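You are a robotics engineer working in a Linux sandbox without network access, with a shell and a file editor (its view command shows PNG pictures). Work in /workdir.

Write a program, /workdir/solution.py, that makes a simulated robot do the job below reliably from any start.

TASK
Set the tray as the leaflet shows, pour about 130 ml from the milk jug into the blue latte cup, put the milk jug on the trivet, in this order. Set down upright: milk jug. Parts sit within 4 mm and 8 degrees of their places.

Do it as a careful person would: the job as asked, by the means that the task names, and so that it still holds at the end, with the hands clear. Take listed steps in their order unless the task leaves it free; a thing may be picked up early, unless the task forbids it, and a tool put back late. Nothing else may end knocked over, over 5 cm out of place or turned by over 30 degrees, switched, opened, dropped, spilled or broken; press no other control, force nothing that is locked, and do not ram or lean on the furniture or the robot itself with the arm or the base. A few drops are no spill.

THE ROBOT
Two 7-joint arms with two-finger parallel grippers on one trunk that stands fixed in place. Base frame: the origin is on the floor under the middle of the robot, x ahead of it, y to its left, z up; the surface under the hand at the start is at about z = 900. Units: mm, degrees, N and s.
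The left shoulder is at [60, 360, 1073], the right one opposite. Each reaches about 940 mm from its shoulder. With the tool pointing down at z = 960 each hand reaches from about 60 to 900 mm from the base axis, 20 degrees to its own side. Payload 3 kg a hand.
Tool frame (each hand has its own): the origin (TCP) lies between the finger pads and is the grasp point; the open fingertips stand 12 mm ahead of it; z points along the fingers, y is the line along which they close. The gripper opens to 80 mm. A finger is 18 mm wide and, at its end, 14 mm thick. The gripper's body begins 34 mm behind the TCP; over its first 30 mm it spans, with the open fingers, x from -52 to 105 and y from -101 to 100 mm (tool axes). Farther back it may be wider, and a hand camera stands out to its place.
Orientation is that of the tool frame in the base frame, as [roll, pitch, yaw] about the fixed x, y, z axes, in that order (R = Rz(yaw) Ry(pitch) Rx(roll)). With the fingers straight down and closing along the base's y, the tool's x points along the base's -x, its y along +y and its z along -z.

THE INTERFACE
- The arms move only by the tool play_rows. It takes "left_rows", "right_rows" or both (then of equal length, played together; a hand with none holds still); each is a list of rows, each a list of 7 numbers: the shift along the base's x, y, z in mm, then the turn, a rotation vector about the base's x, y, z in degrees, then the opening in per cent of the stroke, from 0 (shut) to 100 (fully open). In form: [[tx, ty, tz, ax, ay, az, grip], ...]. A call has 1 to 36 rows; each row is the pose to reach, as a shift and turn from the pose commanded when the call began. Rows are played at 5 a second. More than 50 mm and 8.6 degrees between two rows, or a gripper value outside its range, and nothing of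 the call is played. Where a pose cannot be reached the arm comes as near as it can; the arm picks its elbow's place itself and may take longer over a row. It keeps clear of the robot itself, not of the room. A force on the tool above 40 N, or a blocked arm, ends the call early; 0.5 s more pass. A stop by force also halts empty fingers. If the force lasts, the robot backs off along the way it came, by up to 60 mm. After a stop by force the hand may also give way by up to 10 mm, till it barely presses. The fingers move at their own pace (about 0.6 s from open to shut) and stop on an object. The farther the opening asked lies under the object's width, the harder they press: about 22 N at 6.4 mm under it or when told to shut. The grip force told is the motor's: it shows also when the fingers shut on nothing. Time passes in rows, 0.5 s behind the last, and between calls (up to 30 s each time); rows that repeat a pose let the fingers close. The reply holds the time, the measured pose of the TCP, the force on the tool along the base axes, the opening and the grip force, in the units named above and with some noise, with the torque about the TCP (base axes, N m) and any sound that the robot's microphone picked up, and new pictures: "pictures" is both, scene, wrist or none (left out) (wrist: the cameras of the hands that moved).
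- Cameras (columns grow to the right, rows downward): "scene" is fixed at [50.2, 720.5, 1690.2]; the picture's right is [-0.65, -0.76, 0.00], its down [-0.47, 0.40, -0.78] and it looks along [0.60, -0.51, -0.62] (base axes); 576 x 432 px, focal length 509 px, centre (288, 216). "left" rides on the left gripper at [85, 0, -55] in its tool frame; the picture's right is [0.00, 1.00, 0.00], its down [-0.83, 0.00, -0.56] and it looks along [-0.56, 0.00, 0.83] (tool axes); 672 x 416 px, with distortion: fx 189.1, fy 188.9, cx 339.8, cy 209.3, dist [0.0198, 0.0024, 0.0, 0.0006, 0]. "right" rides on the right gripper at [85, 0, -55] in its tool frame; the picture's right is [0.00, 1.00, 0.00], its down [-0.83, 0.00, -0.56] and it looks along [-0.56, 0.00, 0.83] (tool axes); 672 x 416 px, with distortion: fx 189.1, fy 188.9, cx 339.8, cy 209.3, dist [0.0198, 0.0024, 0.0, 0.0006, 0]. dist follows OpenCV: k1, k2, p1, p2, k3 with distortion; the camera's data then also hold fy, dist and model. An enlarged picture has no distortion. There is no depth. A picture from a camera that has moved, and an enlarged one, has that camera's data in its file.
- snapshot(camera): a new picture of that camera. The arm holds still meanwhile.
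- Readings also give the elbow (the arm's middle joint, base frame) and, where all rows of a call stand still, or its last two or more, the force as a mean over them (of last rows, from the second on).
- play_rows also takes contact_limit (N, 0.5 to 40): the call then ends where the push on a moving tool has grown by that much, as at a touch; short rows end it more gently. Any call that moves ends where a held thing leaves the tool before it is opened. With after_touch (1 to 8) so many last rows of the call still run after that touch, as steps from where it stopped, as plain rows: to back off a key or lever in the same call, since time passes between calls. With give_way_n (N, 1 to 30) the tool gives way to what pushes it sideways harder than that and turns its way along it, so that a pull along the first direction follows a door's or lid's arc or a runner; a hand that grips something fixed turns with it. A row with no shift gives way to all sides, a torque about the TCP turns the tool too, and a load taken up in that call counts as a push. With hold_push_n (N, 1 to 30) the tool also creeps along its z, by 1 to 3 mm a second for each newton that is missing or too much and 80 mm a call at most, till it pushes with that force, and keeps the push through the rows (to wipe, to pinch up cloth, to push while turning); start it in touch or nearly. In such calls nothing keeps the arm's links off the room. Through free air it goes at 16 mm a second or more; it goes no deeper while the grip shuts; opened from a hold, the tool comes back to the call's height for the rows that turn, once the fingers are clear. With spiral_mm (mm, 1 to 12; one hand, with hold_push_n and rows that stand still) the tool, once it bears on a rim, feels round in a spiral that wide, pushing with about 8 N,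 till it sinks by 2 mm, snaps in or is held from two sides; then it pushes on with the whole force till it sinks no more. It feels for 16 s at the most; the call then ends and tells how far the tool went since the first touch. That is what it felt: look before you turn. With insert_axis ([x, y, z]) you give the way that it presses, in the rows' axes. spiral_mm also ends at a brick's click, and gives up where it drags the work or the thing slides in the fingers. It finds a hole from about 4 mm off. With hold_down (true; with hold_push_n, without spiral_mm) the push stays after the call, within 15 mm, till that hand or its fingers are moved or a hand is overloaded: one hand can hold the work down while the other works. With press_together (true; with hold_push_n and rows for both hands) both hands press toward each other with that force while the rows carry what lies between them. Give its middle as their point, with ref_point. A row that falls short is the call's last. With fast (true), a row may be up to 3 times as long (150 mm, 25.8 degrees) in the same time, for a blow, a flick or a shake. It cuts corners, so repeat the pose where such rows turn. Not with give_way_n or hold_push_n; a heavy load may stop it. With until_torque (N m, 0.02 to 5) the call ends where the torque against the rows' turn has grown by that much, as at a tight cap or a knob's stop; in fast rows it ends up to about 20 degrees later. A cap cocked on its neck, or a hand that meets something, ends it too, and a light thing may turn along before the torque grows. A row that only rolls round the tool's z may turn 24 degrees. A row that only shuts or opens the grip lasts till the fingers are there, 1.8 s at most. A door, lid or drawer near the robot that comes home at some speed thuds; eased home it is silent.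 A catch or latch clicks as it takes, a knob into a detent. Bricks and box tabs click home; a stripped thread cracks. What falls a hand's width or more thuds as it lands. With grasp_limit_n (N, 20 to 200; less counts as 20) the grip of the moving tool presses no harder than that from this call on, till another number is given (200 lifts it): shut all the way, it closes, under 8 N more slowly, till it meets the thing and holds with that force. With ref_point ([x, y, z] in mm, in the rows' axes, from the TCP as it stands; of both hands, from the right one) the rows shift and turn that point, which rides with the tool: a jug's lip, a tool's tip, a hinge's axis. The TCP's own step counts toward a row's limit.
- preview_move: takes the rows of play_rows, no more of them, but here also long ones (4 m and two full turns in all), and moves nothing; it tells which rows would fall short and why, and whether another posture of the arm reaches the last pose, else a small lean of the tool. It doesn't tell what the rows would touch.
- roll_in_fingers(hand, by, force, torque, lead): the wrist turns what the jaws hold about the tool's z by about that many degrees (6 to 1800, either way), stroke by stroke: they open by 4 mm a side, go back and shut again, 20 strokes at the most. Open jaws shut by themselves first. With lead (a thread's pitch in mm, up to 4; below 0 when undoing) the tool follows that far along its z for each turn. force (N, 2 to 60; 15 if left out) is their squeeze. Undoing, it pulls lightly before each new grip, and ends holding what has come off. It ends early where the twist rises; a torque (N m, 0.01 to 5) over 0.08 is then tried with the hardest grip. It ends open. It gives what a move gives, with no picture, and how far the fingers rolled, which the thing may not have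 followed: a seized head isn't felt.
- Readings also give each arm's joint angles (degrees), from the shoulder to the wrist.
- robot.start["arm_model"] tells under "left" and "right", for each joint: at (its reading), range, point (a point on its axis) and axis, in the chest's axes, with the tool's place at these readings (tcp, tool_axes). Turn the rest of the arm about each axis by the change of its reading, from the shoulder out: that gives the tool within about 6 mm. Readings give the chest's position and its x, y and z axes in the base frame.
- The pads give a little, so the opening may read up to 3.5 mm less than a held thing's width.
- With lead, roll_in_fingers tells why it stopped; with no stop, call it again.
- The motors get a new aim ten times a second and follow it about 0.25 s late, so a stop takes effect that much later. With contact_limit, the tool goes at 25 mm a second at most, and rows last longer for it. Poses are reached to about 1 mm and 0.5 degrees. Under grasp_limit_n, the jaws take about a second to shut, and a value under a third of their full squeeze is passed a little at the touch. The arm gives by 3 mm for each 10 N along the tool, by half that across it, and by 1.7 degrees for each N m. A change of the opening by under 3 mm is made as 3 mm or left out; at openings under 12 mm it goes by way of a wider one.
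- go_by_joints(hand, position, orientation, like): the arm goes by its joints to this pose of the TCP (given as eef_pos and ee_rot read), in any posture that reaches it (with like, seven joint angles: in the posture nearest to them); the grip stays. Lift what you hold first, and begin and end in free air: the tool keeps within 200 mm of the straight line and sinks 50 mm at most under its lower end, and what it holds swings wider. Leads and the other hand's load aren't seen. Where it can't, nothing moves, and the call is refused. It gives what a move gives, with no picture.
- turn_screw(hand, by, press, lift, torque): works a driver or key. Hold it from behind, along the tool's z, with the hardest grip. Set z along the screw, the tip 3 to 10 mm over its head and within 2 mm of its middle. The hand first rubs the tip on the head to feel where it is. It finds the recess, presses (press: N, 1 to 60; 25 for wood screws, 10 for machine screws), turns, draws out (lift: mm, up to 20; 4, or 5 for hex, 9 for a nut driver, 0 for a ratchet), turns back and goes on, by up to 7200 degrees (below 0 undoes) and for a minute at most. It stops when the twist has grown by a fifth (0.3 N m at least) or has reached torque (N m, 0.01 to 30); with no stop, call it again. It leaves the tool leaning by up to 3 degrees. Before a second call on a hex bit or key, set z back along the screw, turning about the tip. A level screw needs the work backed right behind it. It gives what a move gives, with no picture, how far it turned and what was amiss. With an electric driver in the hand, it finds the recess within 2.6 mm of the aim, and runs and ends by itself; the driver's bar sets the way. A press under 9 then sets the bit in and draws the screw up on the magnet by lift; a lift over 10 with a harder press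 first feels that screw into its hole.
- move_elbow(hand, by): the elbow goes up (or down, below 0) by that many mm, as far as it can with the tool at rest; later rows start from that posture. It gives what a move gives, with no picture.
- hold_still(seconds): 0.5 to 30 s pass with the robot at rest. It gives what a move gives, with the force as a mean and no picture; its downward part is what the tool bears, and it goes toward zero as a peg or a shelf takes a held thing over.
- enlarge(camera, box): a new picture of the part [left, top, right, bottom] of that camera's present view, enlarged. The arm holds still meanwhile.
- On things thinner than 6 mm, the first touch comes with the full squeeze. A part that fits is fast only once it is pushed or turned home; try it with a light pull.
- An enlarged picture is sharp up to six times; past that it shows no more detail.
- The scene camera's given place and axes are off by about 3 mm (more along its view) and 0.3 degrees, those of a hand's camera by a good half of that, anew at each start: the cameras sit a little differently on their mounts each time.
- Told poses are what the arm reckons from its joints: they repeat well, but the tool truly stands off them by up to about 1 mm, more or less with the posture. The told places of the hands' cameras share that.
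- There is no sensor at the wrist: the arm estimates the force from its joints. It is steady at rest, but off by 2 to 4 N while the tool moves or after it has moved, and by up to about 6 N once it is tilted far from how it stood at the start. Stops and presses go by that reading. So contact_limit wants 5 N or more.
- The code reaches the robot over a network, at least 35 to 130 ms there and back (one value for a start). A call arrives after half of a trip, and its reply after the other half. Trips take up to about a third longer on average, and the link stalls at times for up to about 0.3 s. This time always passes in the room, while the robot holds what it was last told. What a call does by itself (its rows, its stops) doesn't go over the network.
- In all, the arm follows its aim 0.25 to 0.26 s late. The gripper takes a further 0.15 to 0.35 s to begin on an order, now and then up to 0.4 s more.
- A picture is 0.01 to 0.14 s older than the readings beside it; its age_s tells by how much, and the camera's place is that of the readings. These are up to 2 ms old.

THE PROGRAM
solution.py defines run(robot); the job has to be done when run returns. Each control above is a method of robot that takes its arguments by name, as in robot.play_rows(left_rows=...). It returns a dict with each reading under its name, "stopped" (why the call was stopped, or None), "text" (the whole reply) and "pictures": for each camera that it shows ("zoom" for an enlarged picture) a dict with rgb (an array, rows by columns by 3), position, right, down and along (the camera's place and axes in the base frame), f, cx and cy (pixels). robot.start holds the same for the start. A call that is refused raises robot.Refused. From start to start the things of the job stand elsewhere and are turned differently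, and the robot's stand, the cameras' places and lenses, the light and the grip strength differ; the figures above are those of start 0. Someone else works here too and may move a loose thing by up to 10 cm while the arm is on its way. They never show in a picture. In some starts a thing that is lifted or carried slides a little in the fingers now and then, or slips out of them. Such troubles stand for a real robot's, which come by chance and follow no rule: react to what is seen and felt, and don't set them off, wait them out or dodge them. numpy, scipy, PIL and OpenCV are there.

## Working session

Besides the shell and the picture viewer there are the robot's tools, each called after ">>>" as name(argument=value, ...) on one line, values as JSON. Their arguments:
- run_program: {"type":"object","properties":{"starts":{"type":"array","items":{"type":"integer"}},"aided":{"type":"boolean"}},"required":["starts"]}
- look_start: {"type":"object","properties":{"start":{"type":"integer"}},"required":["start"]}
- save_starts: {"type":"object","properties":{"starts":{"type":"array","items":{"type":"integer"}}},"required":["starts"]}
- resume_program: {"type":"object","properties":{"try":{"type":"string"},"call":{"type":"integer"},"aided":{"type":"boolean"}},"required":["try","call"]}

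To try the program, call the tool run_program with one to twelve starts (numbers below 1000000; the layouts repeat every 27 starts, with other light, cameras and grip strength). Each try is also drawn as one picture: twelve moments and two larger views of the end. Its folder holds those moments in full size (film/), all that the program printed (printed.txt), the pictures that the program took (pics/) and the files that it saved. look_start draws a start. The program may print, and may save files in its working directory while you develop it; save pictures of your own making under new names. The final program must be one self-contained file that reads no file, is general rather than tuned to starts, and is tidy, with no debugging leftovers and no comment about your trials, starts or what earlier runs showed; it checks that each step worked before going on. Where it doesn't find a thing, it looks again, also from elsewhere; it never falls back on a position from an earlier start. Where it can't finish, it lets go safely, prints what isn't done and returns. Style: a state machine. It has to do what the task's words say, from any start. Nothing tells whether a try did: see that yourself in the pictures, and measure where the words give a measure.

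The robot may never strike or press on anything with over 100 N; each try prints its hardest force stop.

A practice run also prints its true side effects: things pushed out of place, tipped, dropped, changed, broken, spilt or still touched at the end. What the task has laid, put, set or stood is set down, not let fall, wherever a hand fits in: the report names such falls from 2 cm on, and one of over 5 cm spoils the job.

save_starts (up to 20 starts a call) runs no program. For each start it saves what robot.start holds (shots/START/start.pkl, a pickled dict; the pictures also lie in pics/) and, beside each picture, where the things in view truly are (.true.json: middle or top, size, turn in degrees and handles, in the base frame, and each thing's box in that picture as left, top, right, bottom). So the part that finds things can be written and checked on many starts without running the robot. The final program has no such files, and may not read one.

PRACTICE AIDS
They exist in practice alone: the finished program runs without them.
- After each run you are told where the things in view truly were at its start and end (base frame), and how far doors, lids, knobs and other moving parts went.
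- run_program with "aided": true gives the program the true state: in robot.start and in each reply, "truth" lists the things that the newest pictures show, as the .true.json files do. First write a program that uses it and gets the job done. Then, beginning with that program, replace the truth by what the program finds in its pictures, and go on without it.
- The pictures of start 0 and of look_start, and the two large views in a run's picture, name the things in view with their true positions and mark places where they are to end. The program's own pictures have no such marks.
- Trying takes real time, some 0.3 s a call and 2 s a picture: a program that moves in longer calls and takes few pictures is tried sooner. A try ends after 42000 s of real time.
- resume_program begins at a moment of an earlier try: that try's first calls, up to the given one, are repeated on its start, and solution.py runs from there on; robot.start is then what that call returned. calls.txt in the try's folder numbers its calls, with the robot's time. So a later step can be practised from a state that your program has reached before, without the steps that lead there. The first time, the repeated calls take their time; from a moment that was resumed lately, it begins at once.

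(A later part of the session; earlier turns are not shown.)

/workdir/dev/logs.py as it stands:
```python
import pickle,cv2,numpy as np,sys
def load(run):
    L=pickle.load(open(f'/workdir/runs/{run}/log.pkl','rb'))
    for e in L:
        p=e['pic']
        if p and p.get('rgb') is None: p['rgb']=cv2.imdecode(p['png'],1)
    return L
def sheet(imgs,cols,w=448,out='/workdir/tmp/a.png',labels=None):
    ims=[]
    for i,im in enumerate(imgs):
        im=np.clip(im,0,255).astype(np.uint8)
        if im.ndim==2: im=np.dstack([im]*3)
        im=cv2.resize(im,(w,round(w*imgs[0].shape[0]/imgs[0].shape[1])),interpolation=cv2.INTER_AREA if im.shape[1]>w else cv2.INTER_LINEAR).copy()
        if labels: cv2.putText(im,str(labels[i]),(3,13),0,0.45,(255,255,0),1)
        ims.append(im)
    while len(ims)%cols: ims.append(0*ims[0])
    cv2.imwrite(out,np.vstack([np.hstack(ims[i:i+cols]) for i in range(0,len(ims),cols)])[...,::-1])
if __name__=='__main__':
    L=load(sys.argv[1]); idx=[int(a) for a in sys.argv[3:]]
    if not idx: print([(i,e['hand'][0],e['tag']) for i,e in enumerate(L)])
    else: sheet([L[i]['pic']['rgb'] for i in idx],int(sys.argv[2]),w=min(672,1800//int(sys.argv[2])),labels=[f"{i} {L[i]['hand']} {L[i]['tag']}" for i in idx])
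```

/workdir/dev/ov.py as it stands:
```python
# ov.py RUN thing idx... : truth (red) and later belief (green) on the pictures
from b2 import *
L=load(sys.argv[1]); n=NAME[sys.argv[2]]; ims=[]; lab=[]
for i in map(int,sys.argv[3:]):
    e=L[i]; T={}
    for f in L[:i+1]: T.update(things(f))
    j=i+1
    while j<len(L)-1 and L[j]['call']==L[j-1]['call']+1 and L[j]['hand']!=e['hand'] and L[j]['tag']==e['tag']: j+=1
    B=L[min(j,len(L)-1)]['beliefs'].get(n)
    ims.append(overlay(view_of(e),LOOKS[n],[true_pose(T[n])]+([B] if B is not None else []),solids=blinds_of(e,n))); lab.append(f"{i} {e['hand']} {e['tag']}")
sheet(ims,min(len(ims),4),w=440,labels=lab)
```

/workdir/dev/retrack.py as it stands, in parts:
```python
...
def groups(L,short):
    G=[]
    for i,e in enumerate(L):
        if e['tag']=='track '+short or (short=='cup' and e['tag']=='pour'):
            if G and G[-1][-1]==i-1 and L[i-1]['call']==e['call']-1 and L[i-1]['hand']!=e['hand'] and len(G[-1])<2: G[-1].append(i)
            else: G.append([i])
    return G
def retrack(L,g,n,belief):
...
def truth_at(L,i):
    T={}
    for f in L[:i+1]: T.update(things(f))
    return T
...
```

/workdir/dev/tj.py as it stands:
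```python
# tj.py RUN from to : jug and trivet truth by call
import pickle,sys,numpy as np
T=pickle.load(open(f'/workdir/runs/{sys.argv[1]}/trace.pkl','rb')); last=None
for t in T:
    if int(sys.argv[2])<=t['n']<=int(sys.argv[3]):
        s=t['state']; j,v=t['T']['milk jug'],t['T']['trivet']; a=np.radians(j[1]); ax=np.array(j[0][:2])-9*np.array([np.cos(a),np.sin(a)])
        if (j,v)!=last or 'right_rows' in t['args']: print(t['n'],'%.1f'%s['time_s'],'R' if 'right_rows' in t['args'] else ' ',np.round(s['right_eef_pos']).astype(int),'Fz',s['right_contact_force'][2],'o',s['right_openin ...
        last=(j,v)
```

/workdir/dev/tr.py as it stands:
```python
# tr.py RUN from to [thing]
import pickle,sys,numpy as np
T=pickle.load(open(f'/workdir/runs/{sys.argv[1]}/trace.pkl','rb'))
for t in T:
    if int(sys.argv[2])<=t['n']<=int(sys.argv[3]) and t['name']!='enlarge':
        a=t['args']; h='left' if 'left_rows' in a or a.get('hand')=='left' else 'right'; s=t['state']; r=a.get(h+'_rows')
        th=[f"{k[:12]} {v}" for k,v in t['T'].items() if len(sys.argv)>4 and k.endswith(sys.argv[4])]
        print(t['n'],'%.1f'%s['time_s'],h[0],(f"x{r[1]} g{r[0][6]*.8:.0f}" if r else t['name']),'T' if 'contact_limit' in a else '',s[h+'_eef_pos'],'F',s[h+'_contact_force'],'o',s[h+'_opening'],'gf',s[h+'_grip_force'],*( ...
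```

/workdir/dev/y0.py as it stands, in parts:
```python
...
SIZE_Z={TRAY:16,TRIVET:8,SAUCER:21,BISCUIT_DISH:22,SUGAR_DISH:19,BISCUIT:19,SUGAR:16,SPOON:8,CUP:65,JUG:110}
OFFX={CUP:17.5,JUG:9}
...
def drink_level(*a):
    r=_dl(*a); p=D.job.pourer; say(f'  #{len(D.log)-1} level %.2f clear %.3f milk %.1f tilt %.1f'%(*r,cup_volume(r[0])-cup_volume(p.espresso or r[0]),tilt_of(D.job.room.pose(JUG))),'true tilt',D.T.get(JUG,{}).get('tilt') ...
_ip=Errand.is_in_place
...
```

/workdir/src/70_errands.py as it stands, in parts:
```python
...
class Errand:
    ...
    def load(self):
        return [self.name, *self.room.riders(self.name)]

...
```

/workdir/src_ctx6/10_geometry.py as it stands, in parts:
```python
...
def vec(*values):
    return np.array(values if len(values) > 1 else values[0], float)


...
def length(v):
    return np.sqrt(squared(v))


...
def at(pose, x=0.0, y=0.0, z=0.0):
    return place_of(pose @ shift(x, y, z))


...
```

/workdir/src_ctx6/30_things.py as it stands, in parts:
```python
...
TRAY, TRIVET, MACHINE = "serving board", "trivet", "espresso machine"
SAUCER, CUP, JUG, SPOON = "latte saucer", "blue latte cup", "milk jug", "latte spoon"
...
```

```bash
cd /workdir/dev && export OMP_NUM_THREADS=1 && cat > gr.py <<'E'
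# gr.py thing RUNprefix.. : the closing of each grasp on the thing
import pickle,sys,glob,re,os,numpy as np
from scipy.spatial.transform import Rotation
full={'biscuit':'almond biscuit','lump':'sugar lump','green':'biscuit dish','blue':'sugar dish','spoon':'latte spoon','saucer':'latte saucer','cup':'blue latte cup','jug':'milk jug'}[sys.argv[1]]
for d in sorted(sum([glob.glob(f'/workdir/runs/{p}*') for p in sys.argv[2:]],[])):
    if not os.path.exists(d+'/trace.pkl'): continue
    T={t['n']:t for t in pickle.load(open(d+'/trace.pkl','rb'))}
    for m in re.finditer(r'^ *(\d+) +[\d.]+ take %s (\w+)'%sys.argv[1],open(d+'/dev.txt').read(),re.M):
        n,h=int(m[1]),m[2]
        k=next((k for k in range(n+1,n+6) if 'grasp_limit_n' in T[k]['args'] or T[k]['args'].get(h+'_rows',[[1]*7])[0][6]==0),None)
        if k is None: print(d[14:],n,'no close'); continue
        a,b,c=T[k-1],T[k],T[k+1]; R=Rotation.from_euler('xyz',a['state'][h+'_ee_rot'],degrees=True).as_matrix(); c0=np.array(a['T'][full][0])
        tip=np.array(a['state'][h+'_eef_pos'])+12.5*R[:,2]
        print(d[14:],n,h[0],'tilt',a['T'][full][2],'z',c0[2],'hand tilt %.0f y-tilt %.0f'%(np.degrees(np.arccos(-R[2,2])),np.degrees(np.arcsin(R[2,1]))),'tip-centre(tool)',((tip-c0)@R).round(1),'o',b['state'][h+'_opening'],'gf',b['state'][h+'_grip_force'],'dF',((np.array(b['state'][h+'_contact_force'])-a['state'][h+'_contact_force'])@R).round(0),'-> o',c['state'][h+'_opening'],c['state'][h+'_grip_force'])
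E
python3 gr.py biscuit 01 02
```

```text
017_start0 126 r tilt 38 z 916.0 hand tilt 9 y-tilt -3 tip-centre(tool) [-3.1  1.4  4.3] o 31.5 gf 21.8 dF [ 0. -0.  0.] -> o 31.5 22.1
017_start18 149 r tilt 0 z 920.0 hand tilt 0 y-tilt -0 tip-centre(tool) [1.5 0.3 5.4] o 18.7 gf 26.0 dF [ 1. -0.  1.] -> o 28.6 0.2
017_start5 146 r tilt 0 z 920.0 hand tilt 8 y-tilt -1 tip-centre(tool) [ 0.5 -1.4  5.6] o 14.2 gf 34.2 dF [-1.  0.  0.] -> o 24.2 0.0
018_start13 124 r tilt 0 z 920.0 hand tilt 0 y-tilt -0 tip-centre(tool) [0.8 0.5 3.7] o 30.8 gf 17.9 dF [-0. -0. -0.] -> o 30.8 17.8
018_start18 148 r tilt 0 z 920.0 hand tilt 0 y-tilt -0 tip-centre(tool) [0.9 0.4 4.2] o 30.7 gf 18.5 dF [-1.  1.  0.] -> o 30.7 18.4
018_start3 142 r tilt 27 z 915.0 hand tilt 1 y-tilt -1 tip-centre(tool) [ 0.3 -0.3  2.1] o 30.7 gf 17.9 dF [1. 2. 0.] -> o 30.7 17.5
018_start5 147 r tilt 0 z 920.0 hand tilt 12 y-tilt -0 tip-centre(tool) [-1.6 -0.3  3.5] o 30.8 gf 19.2 dF [ 1. -0.  0.] -> o 30.8 19.3
026_start27 110 r tilt 38 z 916.0 hand tilt 4 y-tilt -3 tip-centre(tool) [-3.  -0.6  2.5] o 31.0 gf 18.0 dF [1. 0. 0.] -> o 31.0 17.6
026_start28 138 r tilt 0 z 920.0 hand tilt 0 y-tilt -0 tip-centre(tool) [ 1.  -1.1  2.8] o 30.4 gf 17.0 dF [0. 0. 0.] -> o 30.4 19.7
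026_start29 179 r tilt 47 z 917.0 hand tilt 13 y-tilt -6 tip-centre(tool) [-1.3  0.7  2.9] o 31.2 gf 19.5 dF [ 0. -0. -1.] -> o 31.2 19.1
026_start30 115 r tilt 27 z 915.0 hand tilt 5 y-tilt 5 tip-centre(tool) [-0.5  0.2 -0.2] o 28.0 gf 21.4 dF [ 1.  0. -7.] -> o 5.6 0.0
026_start30 168 r tilt 26 z -59991.0 hand tilt 35 y-tilt 5 tip-centre(tool) [ 23650.9  40488.3 -53854.7] o 0.0 gf 3.0 dF [ 3.  1. -4.] -> o 20.0 0.1
026_start31 128 r tilt 0 z 920.0 hand tilt 0 y-tilt -0 tip-centre(tool) [0.5 0.9 3.7] o 30.9 gf 18.5 dF [ 0. -0.  0.] -> o 30.9 18.6
026_start33 115 r tilt 0 z 920.0 hand tilt 0 y-tilt 0 tip-centre(tool) [ 0.9 -1.6  3.4] o 30.4 gf 19.2 dF [-0. -0. -1.] -> o 30.4 19.2
```

```bash
cd /workdir/dev && export OMP_NUM_THREADS=1 && python3 logs.py 026_start30 3 66 67 68 69 70 72; cat ../runs/026_start30/calls.txt | sed -n '116,122p' | cut -c1-300
```

```text
116 176.1 s play_rows
117 177.2 s play_rows
118 180.2 s play_rows
119 181.4 s play_rows
120 182.9 s play_rows
121 184.3 s play_rows
122 187.9 s play_rows
```

View /workdir/tmp/a.png

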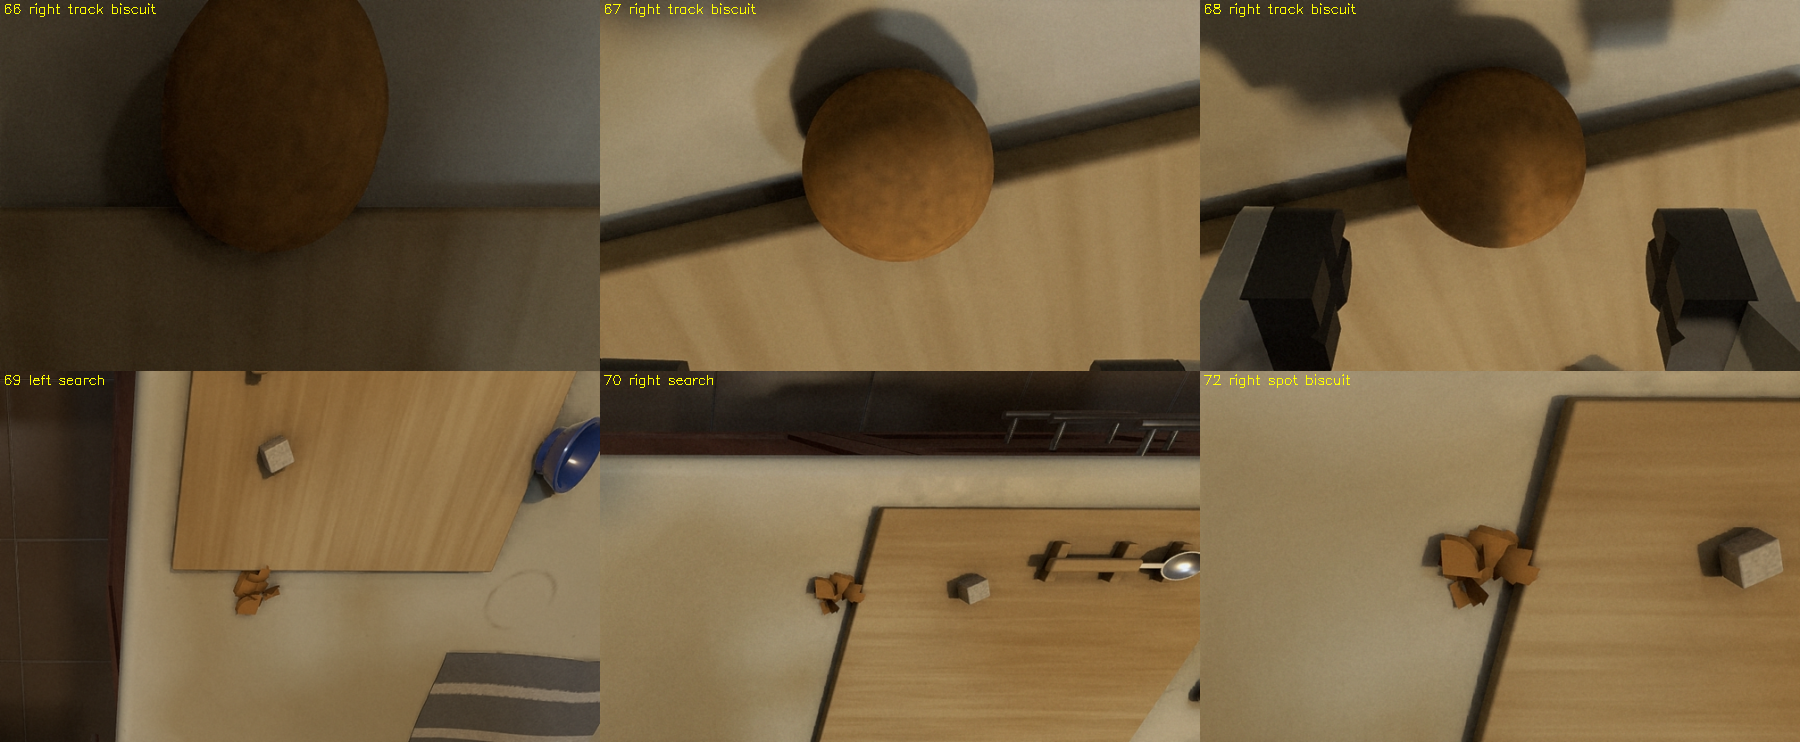

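```bash
cd /workdir/dev && export OMP_NUM_THREADS=1 && python3 ov.py 026_start29 green 67 69 71 73 && cp ../tmp/a.png ../tmp/b.png; awk '$1>=126 && $1<=222' ../runs/026_start33/dev.txt | cut -c1-160; python3 tr.py 026_start33 137 146 "sugar dish"; python3 gr.py blue 018 026;  python3 gr.py green 018 026
```

```text
129  212.3 check biscuit right o 40.6 q [ 17  37  25  81 -17  66  60]
130  212.3   #71 track tray r True 0.78/0.28/0.78/0.28 moved 0.3 err [-0.5 -1.1  0.1] tilt 0.1/0 yaw 0.1 
131  212.3   #72 track biscuit r True 0.82/0.54/0.85/0.57 moved 1.2 err [ 0.  -0.9  0.2] tilt 0.0/0 
131  212.3   placed biscuit True [1.2 0.3 0.  0. ] TRUE [0.  1.  0.5] yaw 0.0 tilt 0
131  212.3 approach blue right o 40.6 q [ 17  37  25  81 -17  66  60]
133  219.6   #73 track blue r True 0.71/0.43/0.72/0.44 moved 0.5 err [-0.4 -0.9  0.1] tilt 27.9/28 
135  222.2   #74 track blue r True 0.72/0.44/0.72/0.44 moved 0.9 err [-0.6  0.3  0.2] tilt 26.4/28 
138  224.9   #75 track blue r True 0.68/0.40/0.68/0.40 moved 0.3 err [-0.3  0.3  0.3] tilt 26.3/28 
138  224.9 take blue right o 61.6 q [-19  -3   5 144  42  42  63]
142  230.9 SETBACK the sugar dish is not in the fingers 
142  230.9 recover blue right o 39.8 q [-18  -4   5 144  40  43  65]
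142  230.9 search blue right o 39.8 q [-18  -4   5 144  40  43  65]
143  231.7   stopped: stopped in row 1 (right hand): the held thing left the tool; the commanded pose is now the measured one
143  231.7 SETBACK the right arm was stopped: stopped in row 1 (right hand): the held thing left the tool; the commanded pose is now the measured one 
143  231.7 recover blue right o 0.0 q [-18  -4   5 144  40  44  65]
143  231.7 search blue right o 0.0 q [-18  -4   5 144  40  44  65]
147  238.7   #77 track tray lr True 0.76/0.36/0.77/0.36 moved 1.2 err [ 0.6 -0.7 -0.2] tilt 0.1/0 yaw 0.1 
151  248.8   #79 track cup lr True 0.74/0.46/0.74/0.46 moved 0.9 err [1.2 0.2 1. ] tilt 0.1/0 yaw 0.2 
155  254.2   #81 track jug lr True 0.56/0.28/0.58/0.30 moved 0.9 err [2.2 0.8 1. ] tilt 0.4/0 yaw 0.0 
159  261.0   #83 track saucer lr True 0.81/0.53/0.81/0.53 moved 0.7 err [ 1.6 -0.6  1.1] tilt 0.3/0 
163  265.9   #85 track green lr True 0.71/0.40/0.71/0.40 moved 0.4 err [1.5 0.1 0.6] tilt 0.8/0 
167  275.8   #87 track blue lr False 0.11/-0.17/0.26/-0.02 moved 0.0 err [ 3.   8.4 32.3] tilt 26.3/0 
173  283.9   #91 spot blue True 0.72* | 0.76* err [ 0.2 -0.9 -1.8] tilt 0.7/0 cpu 0.8
177  291.4   #93 track spoon lr True 0.67/0.39/0.67/0.39 moved 0.8 err [-0.  -1.7 -1.8] tilt 0.3/0 yaw -0.1 
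181  298.5   #95 track biscuit lr True 0.83/0.55/0.84/0.56 moved 2.0 err [-0.1 -1.8 -0.1] tilt 0.1/0 
185  307.2   #97 track lump lr True 0.74/0.46/0.74/0.46 moved 1.6 err [-0.2 -0.5 -0.9] tilt 1.8/0 yaw 1.0 
189  313.4   #99 track trivet lr True 0.60/0.32/0.61/0.33 moved 1.7 err [-0.1  0.4 -1.2] tilt 0.1/0 
195  323.1   #103 spot blue True 0.66* | 0.76* err [ 0.1 -0.7 -1.4] tilt 0.6/0 cpu 0.9
195  323.1 approach blue right o 0.0 q [-40 -14   6 104   1  89 -33]
199  336.1   #104 track blue r True 0.78/0.50/0.82/0.54 moved 2.2 err [ 1.6  0.4 -0.5] tilt 0.4/0 
200  338.6   TRUTH MOVED blue [522.0, -422.0, 909.0] [544.0, -479.0, 909.0] yaw -138.0 -141.0 tilt 0
201  338.6   #105 track blue r False 0.08/-0.20/0.28/0.00 moved 0.0 err [-20.4  57.4  -0.5] tilt 0.4/0 
204  341.3   #106 track blue r False 0.13/-0.15/0.21/-0.07 moved 0.0 err [-20.4  57.4  -0.5] tilt 0.4/0 
204  341.3 SETBACK the sugar dish is out of the hand's sight 
204  341.3 recover blue right o 62.0 q [-23  -2  16 143   1  39 -82]
205  343.6 search blue right o 62.0 q [-22  -7  15 140   2  46 -83]
205  343.6 approach blue right o 62.0 q [-22  -7  15 140   2  46 -83]
207  347.0   #107 track blue r False 0.08/-0.20/0.13/-0.12 moved 0.0 err [-20.4  57.4  -0.5] tilt 0.4/0 
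210  349.8   #108 track blue r False 0.13/-0.15/0.28/0.00 moved 0.0 err [-20.4  57.4  -0.5] tilt 0.4/0 
210  349.8 SETBACK the sugar dish is out of the hand's sight 
210  349.8 recover blue right o 62.0 q [ -20   -2   13  142    1   39 -112]
211  352.0 search blue right o 62.0 q [ -20   -7   12  140    2   46 -113]
211  352.0 approach blue right o 62.0 q [ -20   -7   12  140    2   46 -113]
213  354.1   #109 track blue r False 0.07/-0.21/0.18/-0.10 moved 0.0 err [-20.4  57.4  -0.5] tilt 0.4/0 
215  356.1   #110 track blue r False 0.14/-0.14/0.30/0.02 moved 0.0 err [-20.4  57.4  -0.5] tilt 0.4/0 
215  356.1 SETBACK the sugar dish is out of the hand's sight 
215  356.1 recover blue right o 62.0 q [ -20   -2   12  143    1   39 -112]
216  358.3 search blue right o 62.0 q [ -19   -7   12  140    2   46 -113]
216  358.3 approach blue right o 62.0 q [ -19   -7   12  140    2   46 -113]
218  361.0   #111 track blue r False 0.06/-0.22/0.37/0.09 moved 0.0 err [-20.4  57.4  -0.5] tilt 0.4/0 
220  362.9   #112 track blue r False 0.16/-0.12/0.26/-0.02 moved 0.0 err [-20.4  57.4  -0.5] tilt 0.4/0 
220  362.9 SETBACK the sugar dish is out of the hand's sight 
220  362.9 recover blue right o 62.0 q [-20  -2  12 143   1  39 -97]
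221  365.3 search blue right o 62.0 q [-20  -7  12 140   2  47 -98]
221  365.3 approach spoon right o 62.0 q [-20  -7  12 140   2  47 -98]
137 224.9 r x1 g62  [519.3, -426.2, 943.7] F [0.4, 1.3, -2.1] o 61.6 gf 0.1 sugar dish ([525.0, -414.0, 915.0], -150.0, 28) 
139 226.7 r x1 g62  [519.5, -426.3, 943.8] F [0.6, 0.7, -1.1] o 61.6 gf 0.1 sugar dish ([525.0, -414.0, 915.0], -150.0, 28) 
140 227.9 r x2 g62 T [521.3, -420.1, 930.3] F [0.2, -0.2, -1.1] o 61.6 gf 0.0 sugar dish ([525.0, -414.0, 915.0], -150.0, 28) 
141 229.7 r x5 g0  [521.2, -420.6, 929.7] F [-0.8, 0.5, -0.1] o 46.0 gf 28.6 sugar dish ([524.0, -413.0, 915.0], -150.0, 28) 
142 230.9 r x3 g0  [521.5, -420.5, 955.7] F [-0.8, 1.8, -3.2] o 39.8 gf 0.2 sugar dish ([514.0, -430.0, 917.0], -147.0, 41) 
143 231.7 r x18 g0  [521.5, -420.6, 956.9] F [-0.3, 1.0, -1.8] o 0.0 gf 22.6 sugar dish ([522.0, -422.0, 909.0], -138.0, 0) .0001, 0.0, 1.0]]
head pan, tilt: [-5.4, 36.7]
stopped in row 1 (right hand): the held thing left the tool; the commanded pose is now the measured one
144 234.0 l x7 g65  [549.8, 304.3, 1265.7] F [-2.0, -0.1, 1.1] o 65.1 gf 0.1 sugar dish ([522.0, -422.0, 909.0], -138.0, 0) 
145 238.7 r x19 g0  [549.4, -85.2, 1264.8] F [1.2, 1.5, -0.2] o 0.0 gf 22.4 sugar dish ([522.0, -422.0, 909.0], -138.0, 0) 
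018_start13 147 r tilt 0 z 919.0 hand tilt 0 y-tilt -0 tip-centre(tool) [-0.9 -0.7 -1.6] o 46.3 gf 38.2 dF [0. 0. 0.] -> o 46.3 38.0
018_start18 172 l tilt 0 z 919.0 hand tilt 0 y-tilt -0 tip-centre(tool) [ 0.4 -0.2 -0.6] o 45.8 gf 25.9 dF [-0.  0. -0.] -> o 45.8 26.3
018_start3 165 r tilt 29 z 915.0 hand tilt 28 y-tilt 2 tip-centre(tool) [ 0.  -0.2 -3.7] o 46.4 gf 36.0 dF [ 0.  1. -1.] -> o 46.4 35.7
018_start5 171 r tilt 31 z 915.0 hand tilt 7 y-tilt -4 tip-centre(tool) [ 3.4 -0.3 -0.3] o 46.5 gf 34.0 dF [-0. -0. -0.] -> o 46.5 33.3
026_start27 135 r tilt 0 z 919.0 hand tilt 0 y-tilt 0 tip-centre(tool) [ 1.3  0.3 -1.7] o 46.4 gf 31.3 dF [-0. -0.  0.] -> o 46.4 31.2
026_start28 164 l tilt 0 z 919.0 hand tilt 0 y-tilt -0 tip-centre(tool) [ 1.3  0.7 -1.7] o 46.0 gf 34.2 dF [ 0.  0. -0.] -> o 46.0 34.3
026_start29 202 r tilt 0 z 919.0 hand tilt 0 y-tilt 0 tip-centre(tool) [-0.1  0.1 -1.1] o 46.6 gf 25.2 dF [-0.  1.  1.] -> o 46.6 25.0
026_start30 191 r tilt 30 z 915.0 hand tilt 29 y-tilt -2 tip-centre(tool) [ 0.7 -0.8 -1.6] o 45.2 gf 35.3 dF [ 0. -2.  0.] -> o 45.2 35.1
026_start31 151 r tilt 0 z 919.0 hand tilt 0 y-tilt 0 tip-centre(tool) [ 0.8  0.3 -1.4] o 46.1 gf 38.9 dF [-0.  0. -1.] -> o 46.1 39.5
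026_start33 138 r tilt 28 z 915.0 hand tilt 26 y-tilt 2 tip-centre(tool) [ 0.5 -1.  -4.3] o 46.0 gf 28.6 dF [ 1. -1. -1.] -> o 39.8 0.2
018_start13 102 r tilt 25 z 918.0 hand tilt 4 y-tilt 3 tip-centre(tool) [ 4.1  0.4 -1. ] o 56.3 gf 37.5 dF [-0. -1. -0.] -> o 56.3 38.2
018_start18 90 r tilt 0 z 921.0 hand tilt 0 y-tilt 0 tip-centre(tool) [-0.5  0.3 -2.1] o 55.4 gf 25.9 dF [ 1. -2.  0.] -> o 55.4 26.3
018_start18 126 r tilt 8 z 925.0 hand tilt 0 y-tilt -0 tip-centre(tool) [-0.3  0.  -1.6] o 56.6 gf 25.6 dF [ 0.  1. -1.] -> o 56.6 25.7
018_start3 93 r tilt 27 z 918.0 hand tilt 15 y-tilt 9 tip-centre(tool) [ 6.4  1.  -0. ] o 55.7 gf 36.3 dF [-1.  1.  0.] -> o 55.7 36.1
018_start3 114 r tilt 0 z 922.0 hand tilt 0 y-tilt -0 tip-centre(tool) [-0.1 -0.1 -1.5] o 56.0 gf 35.9 dF [ 0. -1.  1.] -> o 56.0 35.7
018_start5 123 r tilt 0 z 921.0 hand tilt 12 y-tilt -0 tip-centre(tool) [ 0.9 -0.7 -2.5] o 55.0 gf 33.9 dF [-0.  0. -0.] -> o 55.0 33.4
026_start27 88 r tilt 0 z 921.0 hand tilt 0 y-tilt -0 tip-centre(tool) [-0.6  1.1 -2.5] o 56.0 gf 30.7 dF [-0.  0.  0.] -> o 56.0 31.1
026_start28 115 r tilt 0 z 921.0 hand tilt 0 y-tilt -0 tip-centre(tool) [-0.2  0.2 -2.5] o 56.4 gf 33.9 dF [ 0. -0.  0.] -> o 56.4 34.1
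026_start29 105 r tilt 0 z 921.0 hand tilt 0 y-tilt 0 tip-centre(tool) [-0.7  0.3 -2.9] o 56.4 gf 25.1 dF [-0.  0.  1.] -> o 56.4 25.2
026_start29 145 r tilt 9 z 925.0 hand tilt 0 y-tilt 0 tip-centre(tool) [-0.7 -0.3 -1.9] o 56.4 gf 25.0 dF [-0. -0. -0.] -> o 56.4 24.3
026_start30 93 r tilt 27 z 918.0 hand tilt 11 y-tilt 11 tip-centre(tool) [ 3.4  0.5 -2.2] o 56.4 gf 35.2 dF [-0.  0.  0.] -> o 56.4 34.3
026_start31 100 r tilt 0 z 921.0 hand tilt 0 y-tilt -0 tip-centre(tool) [-0.5 -0.5 -2.6] o 56.4 gf 39.4 dF [-1. -1.  0.] -> o 56.4 39.0
026_start33 92 l tilt 0 z 921.0 hand tilt 0 y-tilt -0 tip-centre(tool) [ 0.1 -0.9 -2.5] o 55.4 gf 29.4 dF [ 1.  1. -0.] -> o 55.4 29.3
```

View /workdir/tmp/b.png

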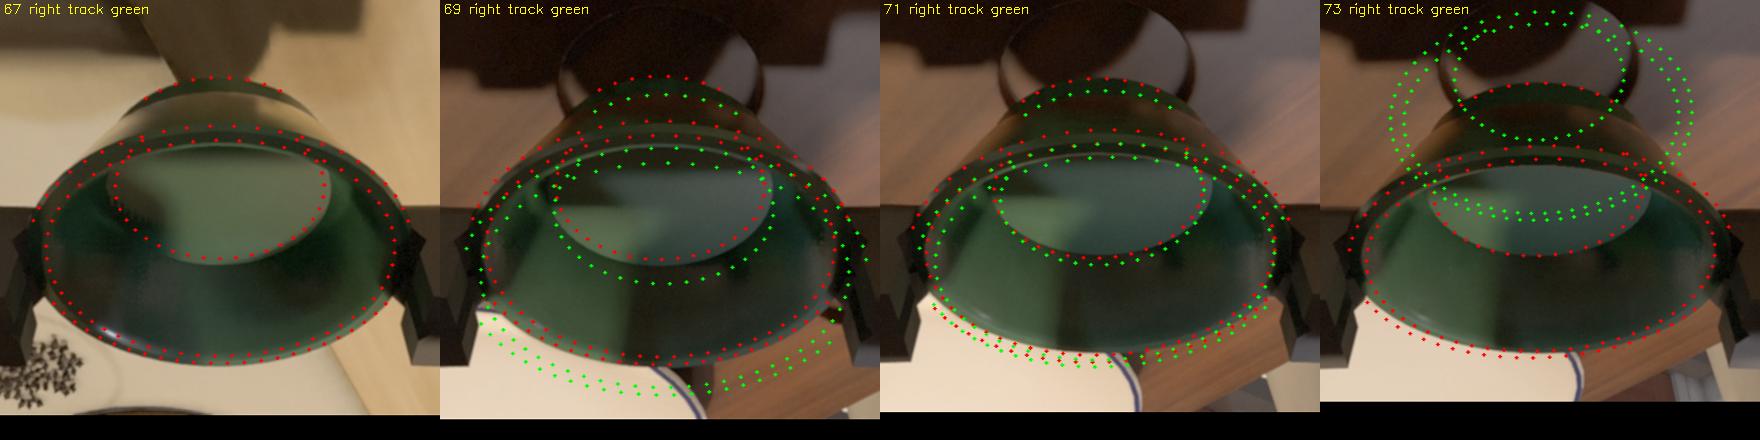

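```bash
cd /workdir && awk '$1>=355 && $1<=447' runs/026_start30/dev.txt | grep -E "level|SETBACK|pour" | sed -E 's/ +#[0-9]+ level//; s/true tilt/T/' | cut -c1-80 | awk '{printf "%s | ", $0; if(NR%2==0) print ""}'; echo; for s in 27 28 29 31 33; do grep " level " runs/026_start$s/dev.txt | tail -5 | awk '{printf "%s:%s@%s ", $2,$9,$11}'; echo; done
```

```text
362  544.7 pour jug right o 2.8 q [  5  35  29 104  96  60  41] | 363  544.7 21.83 clear 0.438 milk 0.0 tilt 3.3 T 4 o 2.8 | 
367  558.8 21.79 clear 0.422 milk -0.2 tilt 33.8 T 33 o 2.8 | 369  560.7 21.85 clear 0.389 milk 0.1 tilt 35.7 T 35 o 2.8 | 
371  561.8 22.13 clear 0.124 milk 1.4 tilt 37.6 T 37 o 2.8 | 373  562.9 21.97 clear 0.324 milk 0.7 tilt 39.5 T 39 o 2.8 | 
375  563.9 21.94 clear 0.331 milk 0.6 tilt 41.0 T 41 o 2.8 | 377  565.1 22.10 clear 0.314 milk 1.3 tilt 43.0 T 43 o 2.8 | 
379  566.2 21.97 clear 0.321 milk 0.7 tilt 44.7 T 44 o 2.8 | 381  567.3 21.99 clear 0.328 milk 0.8 tilt 46.4 T 46 o 2.8 | 
383  568.3 23.55 clear 0.417 milk 8.3 tilt 48.4 T 48 o 2.8 | 385  569.4 23.98 clear 0.418 milk 10.4 tilt 49.9 T 49 o 2.8 | 
387  570.5 24.57 clear 0.351 milk 13.2 tilt 51.4 T 51 o 2.8 | 389  571.5 25.64 clear 0.313 milk 18.5 tilt 53.0 T 52 o 2.8 | 
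391  572.6 27.92 clear 0.341 milk 29.9 tilt 54.6 T 54 o 2.8 | 393  573.6 30.71 clear 0.337 milk 44.1 tilt 55.7 T 55 o 2.8 | 
395  574.7 33.11 clear 0.344 milk 56.6 tilt 56.7 T 56 o 2.8 | 397  575.8 35.82 clear 0.351 milk 71.0 tilt 58.0 T 57 o 2.8 | 
399  576.8 38.29 clear 0.345 milk 84.4 tilt 58.7 T 58 o 2.8 | 401  578.0 40.45 clear 0.301 milk 96.4 tilt 60.4 T 60 o 2.8 | 
403  579.1 42.13 clear 0.289 milk 105.8 tilt 60.7 T 60 o 2.8 | 405  580.1 44.21 clear 0.345 milk 117.8 tilt 62.2 T 62 o 2.8 | 
408  585.8 44.51 clear 0.378 milk 119.5 tilt 0.2 T 3 o 2.8 | 408  585.8 SETBACK only 120 ml are in the cup  | 
410  589.0 pour jug right o 2.8 q [ 17  20  41 125 116  56  25] | 411  589.0 44.23 clear 0.473 milk 117.9 tilt 3.2 T 3 o 2.8 | 
415  597.9 44.21 clear 0.413 milk 117.8 tilt 51.9 T 52 o 2.8 | 417  599.8 44.23 clear 0.417 milk 117.9 tilt 54.2 T 54 o 2.8 | 
419  600.9 44.26 clear 0.419 milk 118.1 tilt 55.3 T 55 o 2.8 | 421  601.9 44.23 clear 0.444 milk 117.9 tilt 58.0 T 58 o 2.8 | 
423  603.0 45.45 clear 0.553 milk 125.0 tilt 59.2 T 59 o 2.8 | 426  608.5 44.35 clear 0.471 milk 118.6 tilt 0.1 T 0 o 2.8 | 
426  608.5 SETBACK only 119 ml are in the cup  | 428  612.5 pour jug right o 2.8 q [ 16  20  42 125 117  59  24] | 
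429  612.5 45.15 clear 0.311 milk 123.3 tilt 1.0 T 0 o 2.8 | 433  620.9 45.28 clear 0.249 milk 124.0 tilt 49.3 T 50 o 2.8 | 
435  622.8 45.28 clear 0.257 milk 124.0 tilt 51.3 T 52 o 2.8 | 437  623.9 45.29 clear 0.245 milk 124.1 tilt 52.6 T 53 o 2.8 | 
439  625.0 45.17 clear 0.241 milk 123.3 tilt 55.0 T 56 o 2.8 | 441  626.1 45.20 clear 0.219 milk 123.5 tilt 56.7 T 58 o 2.8 | 
443  627.2 46.66 clear 0.272 milk 132.1 tilt 58.2 T 59 o 2.8 | 446  632.2 45.32 clear 0.301 milk 124.2 tilt 0.5 T 1 o 2.8 | 

488.1:77.2@60.9 489.2:93.3@62.2 490.4:97.5@63.5 491.6:113.8@64.9 498.2:129.2@0.4 
527.4:77.8@62.5 528.5:86.4@63.6 529.5:99.6@65.1 530.6:112.0@66.5 537.3:125.1@0.3 
620.9:94.2@61.6 622.0:100.2@62.8 623.1:109.4@64.3 624.2:125.8@65.1 629.6:129.5@0.1 
548.3:93.6@63.8 549.5:98.1@65.2 550.8:105.0@66.5 552.1:115.7@68.1 559.6:134.3@0.4 
550.7:77.8@57.5 551.9:97.9@59.0 553.1:105.6@59.3 554.3:120.1@60.4 559.9:129.3@0.1 
```

```bash
cd /workdir && awk '$1>=378 && $1<=430' runs/026_start28/dev.txt | cut -c1-140 | grep -E "jug|trivet" | head -22; python3 dev/tj.py 026_start28 384 400; for s in 27 29 30 31 33; do grep -E "track (jug|trivet) lr" runs/026_start$s/dev.txt | tail -6 | head -4 | sed -E 's/.*track (\w+) lr \w+ \S+ moved/\1/' | tr '\n' '|'; echo; done
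```

```text
381  544.8   #180 track jug r True 0.53/0.22/0.54/0.22 moved 0.3 err [ 1.6 -0.4  0.6] tilt 0.2/1 yaw 0.0 held o=2.9
381  544.8 carry jug right o 2.9 q [ 30  29  29 108 115  51  31]
383  555.0 set_down jug right o 2.9 q [ 14  36  14  95 130  46  27]
384  555.0   #181 track trivet r None  moved 0.0 err [-1.5  2.1 -0. ] tilt 0.2/0 
387  558.9   #183 track trivet lr True 0.56/0.12/0.56/0.12 moved 0.6 err [-1.8  2.8 -0. ] tilt 2.2/0 
389  558.9   #185 track jug lr True 0.60/0.28/0.60/0.27 moved 2.8 err [ 2.8 -0.  -0.3] tilt 1.1/1 yaw 0.5 held o=2.9
395  569.1 check jug right o 15.8 q [ 11  33  14 104 131  51  24]
397  569.1   #187 track trivet lr True 0.57/0.15/0.60/0.16 moved 0.4 err [-1.7  2.8 -0.4] tilt 2.6/0 
399  569.1   #189 track jug lr True 0.59/0.30/0.60/0.31 moved 1.2 err [ 2.3 -0.4 -0.3] tilt 0.3/0 yaw -0.0 
399  569.1   placed jug True [1.5 0.1 0.  0.3] TRUE [-3.5 -5.2  0. ] yaw 0.0 tilt 0
421  606.2   #207 track trivet lr True 0.56/0.15/0.55/0.15 moved 1.0 err [-1.2  1.8 -0.7] tilt 0.7/0 
423  606.2   #209 track jug lr True 0.61/0.33/0.61/0.33 moved 2.3 err [ 1.7  0.7 -0.1] tilt 0.1/0 yaw -0.2 
423  606.2   placed jug True [3.3 0.6 0.  0.1] TRUE [-3.5 -5.2  0. ] yaw 0.0 tilt 0
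384 555.0   [ 736   56 1016] Fz -5.4 o 2.9 jug [805  28] 983 150 1 tri 808 24 904 -93 0 off [-3.  4.]
386 558.9   [ 736   56 1016] Fz -6.4 o 2.9 jug [805  28] 983 150 1 tri 808 24 904 -93 0 off [-3.  4.]
390 563.1 R [ 736   56 1007] Fz -4.5 o 2.9 jug [804  28] 973 150 1 tri 808 24 904 -93 0 off [-4.  4.]
391 563.8 R [ 734   55 1007] Fz -5.1 o 2.9 jug [803  28] 973 150 1 tri 808 24 904 -93 0 off [-5.  4.]
392 565.2 R [735  56 997] Fz -4.5 o 2.9 jug [804  28] 963 150 1 tri 808 24 904 -93 0 off [-4.  4.]
393 566.8 R [735  56 997] Fz -4.6 o 15.8 jug [803  28] 963 150 0 tri 808 24 904 -93 0 off [-5.  4.]
394 567.7 R [735  56 987] Fz -3.8 o 15.8 jug [803  28] 963 150 0 tri 808 24 904 -93 0 off [-5.  4.]
395 569.1 R [712  17 989] Fz -2.2 o 15.8 jug [803  28] 963 150 0 tri 808 24 904 -93 0 off [-5.  4.]
trivet 0.4 err [ 1.2  0.5 -1.3] tilt 1.7/0 |jug 1.9 err [ 2.2 -0.9  0.9] tilt 0.6/1 yaw -0.0 held o=2.8|trivet 0.8 err [ 0.4  1.1 -1.4] tilt 2.9/0 |jug 2.4 err [ 2.  -0.5  0.5] tilt 0.3/0 yaw 0.6 |
trivet 1.1 err [-0.   0.7 -1.4] tilt 2.9/0 |jug 3.5 err [ 3.5  0.4 -0.5] tilt 1.0/1 yaw 0.8 held o=2.9|trivet 0.8 err [ 0.2  0.1 -1.4] tilt 3.7/0 |jug 1.2 err [ 3.   0.3 -0.4] tilt 0.4/0 yaw 0.1 |
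trivet 1.4 err [1.3 1.7 0. ] tilt 3.4/0 |jug 2.7 err [ 3.6 -0.1  0.8] tilt 0.5/0 yaw 0.6 held o=2.8|trivet 0.4 err [1.8 1.6 0. ] tilt 3.6/0 |jug 1.7 err [3.8 0.9 0. ] tilt 0.4/0 yaw 0.5 |
trivet 0.4 err [ 0.6  1.1 -1. ] tilt 3.0/0 |jug 1.7 err [ 2.2 -1.4  1. ] tilt 0.5/0 yaw -0.0 held o=2.7|trivet 0.4 err [ 0.9  1.  -1.2] tilt 3.2/0 |jug 2.4 err [ 3.3 -0.3 -0.2] tilt 0.3/0 yaw 0.5 |
trivet 1.6 err [-0.8 -0.7 -1.4] tilt 2.4/0 |jug 0.9 err [ 1.2 -1.1  0.4] tilt 0.2/1 yaw -0.1 held o=2.7|trivet 0.4 err [-0.7 -0.9 -1.4] tilt 3.0/0 |jug 2.1 err [ 0.7 -1.4  0.2] tilt 0.2/0 yaw 0.5 |
```

```bash
cd /workdir/dev && export OMP_NUM_THREADS=1 OPENBLAS_NUM_THREADS=1 && sed -i 's/JUG:9}/JUG:11.3}/' b2.py y0.py && python3 - <<'E'
import json
t=json.load(open('/workdir/shots/0/pics/000_scene.true.json')); t=t['things'] if isinstance(t,dict) else t
print([x for x in t if x['name']=='milk jug'])
E
cat > ../tmp/j1.py <<'E'
import sys; sys.path.insert(0,'/workdir/dev')
from retrack import *
np.set_printoptions(precision=1)
for r in ['025_start3','025_start20','025_start22']+['026_start%d'%s for s in (27,28,29,30,31,33)]:
    L=load(r); gj=[g for g in groups(L,'jug') if len(g)==2 and JUG in L[g[0]]['held']][-1]; gt=[g for g in groups(L,'trivet') if g[0]<gj[0]][-1]
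    T=truth_at(L,gj[-1]); out=[]
    for k in (slice(None),slice(0,1)):
        E=[]
        for g,n in ((gj,JUG),(gt,TRIVET)):
            _,P,S=retrack(L,g[k],n,L[g[0]]['beliefs'][n]); E.append(at(P,OFFX.get(n,0),0,SIZE_Z[n]/2)-vec(T[n]['centre']))
        out+=[E[0],E[1],'rel %.1f'%length((E[0]-E[1])[:2]),'|']
    print(r,*out)
E
python3 ../tmp/j1.py
```

```text
[{'name': 'milk jug', 'centre': [765.0, -13.0, 955.0], 'size': [133.0, 88.0, 110.0], 'yaw': -118.0, 'tilt': 0, 'foot_top_z': [900.0, 1010.0], 'handles': [[735.0, -70.0, 966.0]], 'box': [297, 164, 351, 220]}]
025_start3 [-0.4  0.5  0.6] [-1.2  0.6 -0.7] rel 0.8 | [-1.6  0.3 -0.1] [-1.2  0.6 -0.7] rel 0.4 |
025_start20 [ 0.1 -0.   0.1] [1.4 0.1 0.2] rel 1.2 | [ 1.9 -1.1  0.2] [1.4 0.1 0.2] rel 1.3 |
025_start22 [ 0.5 -0.   1.1] [-0.4  0.1 -0.2] rel 0.9 | [-0.  -0.5  0.9] [-0.4  0.1 -0.2] rel 0.7 |
026_start27 [0.3 0.3 0.9] [ 1.2  0.5 -1.3] rel 0.9 | [0.7 1.3 0.9] [ 1.2  0.5 -1.3] rel 0.9 |
026_start28 [ 0.8  1.1 -0.3] [-1.8  2.8 -0. ] rel 3.2 | [-0.4  2.5  0.5] [-1.8  2.8 -0. ] rel 1.5 |
026_start29 [ 1.2  0.9 -0.5] [-0.   0.7 -1.4] rel 1.3 | [ 0.3 -0.   0.3] [-0.   0.7 -1.4] rel 0.8 |
026_start30 [1.3 0.4 0.8] [1.3 1.7 0. ] rel 1.3 | [1.6 0.4 1.3] [1.3 1.7 0. ] rel 1.3 |
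026_start31 [ 0.3 -0.2  1. ] [ 0.6  1.1 -1. ] rel 1.4 | [0.8 0.8 1.1] [ 0.6  1.1 -1. ] rel 0.3 |
026_start33 [-0.8  0.   0.4] [-0.8 -0.7 -1.4] rel 0.7 | [-0.8 -0.7  0.4] [-0.8 -0.7 -1.4] rel 0.1 |
```

```bash
cd /workdir && awk '$1>=232 && $1<=262' runs/026_start30/dev.txt | cut -c1-140; python3 dev/tr.py 026_start30 239 257 spoon | grep -E " T |g0"; python3 dev/gr.py spoon 018 026; python3 dev/tr.py 026_start28 63 66 saucer | cut -c1-170;  python3 dev/tr.py 026_start28 191 195 lump | cut -c1-170
```

```text
233  346.5   #116 track spoon l True 0.57/0.29/0.60/0.32 moved 7.9 err [ 1.  -7.7 -9.2] tilt 0.4/0 yaw 0.1 
235  349.9   #117 track spoon l True 0.63/0.35/0.63/0.35 moved 4.4 err [-0.3 -3.5 -9. ] tilt 0.4/0 yaw 0.5 
238  352.6   #118 track spoon l True 0.49/0.21/0.49/0.21 moved 2.3 err [-0.5 -5.7 -8.5] tilt 0.4/0 yaw 1.4 
238  352.6 take spoon left o 25.2 q [ 14  23  40 114 -20  49 -26]
241  356.6   stopped: stopped in row 2 (left hand): the force on the tool changed by as much as was asked; the commanded pose now lies on th
241  356.6 SETBACK the fingers met something beside the latte spoon 
241  356.6 recover spoon left o 25.2 q [ 14  24  39 114 -20  48 -24]
242  357.9 search spoon left o 25.2 q [ 12  20  41 113 -16  53 -27]
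242  357.9 approach spoon left o 25.2 q [ 12  20  41 113 -16  53 -27]
244  359.1   #119 track spoon l True 0.65/0.37/0.65/0.37 moved 3.0 err [-0.2 -2.7 -8.6] tilt 0.4/0 yaw 0.2 
246  361.1   #120 track spoon l True 0.50/0.22/0.54/0.26 moved 1.5 err [-0.5 -3.5 -7.3] tilt 0.4/0 yaw 0.6 
246  361.1 take spoon left o 25.2 q [ 14  23  39 114 -20  49 -26]
249  365.0   stopped: stopped in row 1 (left hand): the force on the tool changed by as much as was asked; the commanded pose now lies on th
249  365.0 SETBACK the fingers met something beside the latte spoon 
249  365.0 recover spoon left o 25.2 q [ 14  24  39 114 -20  49 -26]
250  366.4 search spoon left o 25.2 q [ 13  20  41 112 -16  54 -28]
250  366.4 approach spoon left o 25.2 q [ 13  20  41 112 -16  54 -28]
252  367.5   #121 track spoon l True 0.62/0.34/0.64/0.36 moved 1.0 err [-0.4 -2.7 -6.7] tilt 0.4/0 yaw 0.4 
255  370.3   #122 track spoon l True 0.56/0.28/0.62/0.34 moved 3.3 err [-0.2 -1.2 -3.7] tilt 0.4/0 yaw 0.5 
255  370.3 take spoon left o 25.2 q [ 14  23  39 114 -19  50 -26]
260  376.4   #123 track spoon l True 0.65/0.26/0.68/0.28 moved 1.2 err [-0.   0.3 -3.9] tilt 3.6/0 yaw 0.1 held o=9.2
260  376.4 carry spoon left o 9.2 q [ 13  21  40 114 -18  50 -27]
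261  379.8 set_down spoon left o 9.2 q [ -2 -13  32 150  15  40 -73]
262  379.8   #124 track tray l True 0.79/0.09/0.84/0.09 moved 0.6 err [0.8 1.  0.5] tilt 0.3/0 yaw 0.4 
241 356.6 l x2 g26 T [440.6, -108.7, 931.5] F [0.2, -0.4, 0.8] o 25.2 gf 0.1 latte spoon ([441.0, -100.0, 923.0], -90.0, 0)  row 2 (left hand): the force on the tool changed by as much as was asked; the commanded pose now lies on the row's line, as far along as the tool got
249 365.0 l x1 g26 T [441.2, -107.1, 931.5] F [-0.2, -1.1, 2.1] o 25.2 gf 0.5 latte spoon ([441.0, -100.0, 923.0], -90.0, 0)  row 1 (left hand): the force on the tool changed by as much as was asked; the commanded pose now lies on the row's line, as far along as the tool got
257 373.2 l x2 g26 T [441.0, -104.1, 931.5] F [-0.9, 0.8, 5.0] o 25.2 gf 0.8 latte spoon ([441.0, -100.0, 923.0], -90.0, 0) 
018_start13 216 r tilt 0 z 923.0 hand tilt 0 y-tilt -0 tip-centre(tool) [-0.7 -0.1  4.2] o 9.1 gf 38.5 dF [ 1.  3. -1.] -> o 9.1 37.8
018_start18 219 l tilt 0 z 923.0 hand tilt 0 y-tilt -0 tip-centre(tool) [-3.6 -0.7  3.5] o 9.1 gf 26.1 dF [-0.  0. -0.] -> o 9.1 25.6
018_start3 211 l tilt 0 z 923.0 hand tilt 0 y-tilt -0 tip-centre(tool) [-4.  -0.   3.8] o 9.0 gf 35.8 dF [ 0. -0. -0.] -> o 9.0 35.9
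018_start5 216 l tilt 0 z 923.0 hand tilt 0 y-tilt -0 tip-centre(tool) [-4.5 -0.3  3.8] o 9.0 gf 34.5 dF [ 0. -0.  2.] -> o 9.0 33.8
026_start27 185 r tilt 0 z 923.0 hand tilt 0 y-tilt -0 tip-centre(tool) [ 3.3 -0.9  3.4] o 9.2 gf 30.5 dF [-0.  0. -1.] -> o 9.2 30.8
026_start28 232 l tilt 0 z 923.0 hand tilt 0 y-tilt 0 tip-centre(tool) [-4.  -0.2  2.6] o 9.2 gf 34.6 dF [ 0. -0. -0.] -> o 9.2 33.8
026_start29 336 l tilt 0 z 923.0 hand tilt 12 y-tilt -0 tip-centre(tool) [-4.1  0.4  1.5] o 9.1 gf 25.2 dF [ 0.  0. -0.] -> o 9.1 25.4
026_start30 238 no close
026_start30 246 no close
026_start30 255 l tilt 0 z 923.0 hand tilt 0 y-tilt 0 tip-centre(tool) [-4.1  0.   4. ] o 9.2 gf 35.1 dF [-2.  0.  1.] -> o 9.2 35.3
026_start31 200 l tilt 0 z 923.0 hand tilt 0 y-tilt 0 tip-centre(tool) [-2.7  0.1  3.8] o 9.1 gf 39.3 dF [0. 0. 0.] -> o 9.1 38.8
026_start33 228 r tilt 0 z 923.0 hand tilt 0 y-tilt 0 tip-centre(tool) [ 1.5 -1.1  4. ] o 9.4 gf 29.2 dF [-0. -0.  1.] -> o 9.4 29.0
63 98.7 r x2 g20 T [575.5, 5.7, 936.8] F [-0.6, -1.3, 2.5] o 19.8 gf 0.0 latte saucer ([624.0, -42.0, 920.0], -95.0, 0) 
64 100.6 r x5 g0  [576.0, 6.0, 938.6] F [0.5, 0.1, 4.1] o 4.6 gf 34.1 latte saucer ([626.0, -44.0, 921.0], -97.0, 1) 
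65 101.8 r x20 g0  [576.1, 4.3, 939.6] F [-1.1, -2.4, 1.0] o 0.0 gf 26.5 latte saucer ([622.0, -62.0, 920.0], -127.0, 0) -0.0001], [0.0, 1.0, 0.0], [0.0001, 0.0, 1.0]]
stopped in row 4 (right hand): the held thing left the tool; the commanded pose is now the measured one
191 290.7 l x5 g0  [531.5, -165.7, 931.6] F [0.8, -0.3, 0.3] o 15.4 gf 20.0 sugar lump ([531.0, -166.0, 918.0], -125.0, 0) 
192 291.9 l x3 g0  [531.2, -165.8, 957.2] F [0.5, -1.5, -0.7] o 15.4 gf 20.3 sugar lump ([531.0, -166.0, 944.0], -125.0, 0) 
194 294.1 l x12 g0  [542.6, -93.7, 960.4] F [-0.3, -0.6, -0.9] o 0.0 gf 26.5 sugar lump ([536.0, -141.0, 918.0], -122.0, 0) 01, 0.0], [-0.0001, 1.0, 0.0], [0.0, 0.0, 1.0]
stopped in row 4 (left hand): the held thing left the tool; the commanded pose is now the measured one
195 297.1 l x11 g0  [488.8, 101.4, 1275.3] F [1.1, -0.4, -0.4] o 0.0 gf 26.5 sugar lump ([536.0, -141.0, 918.0], -122.0, 0) 
```

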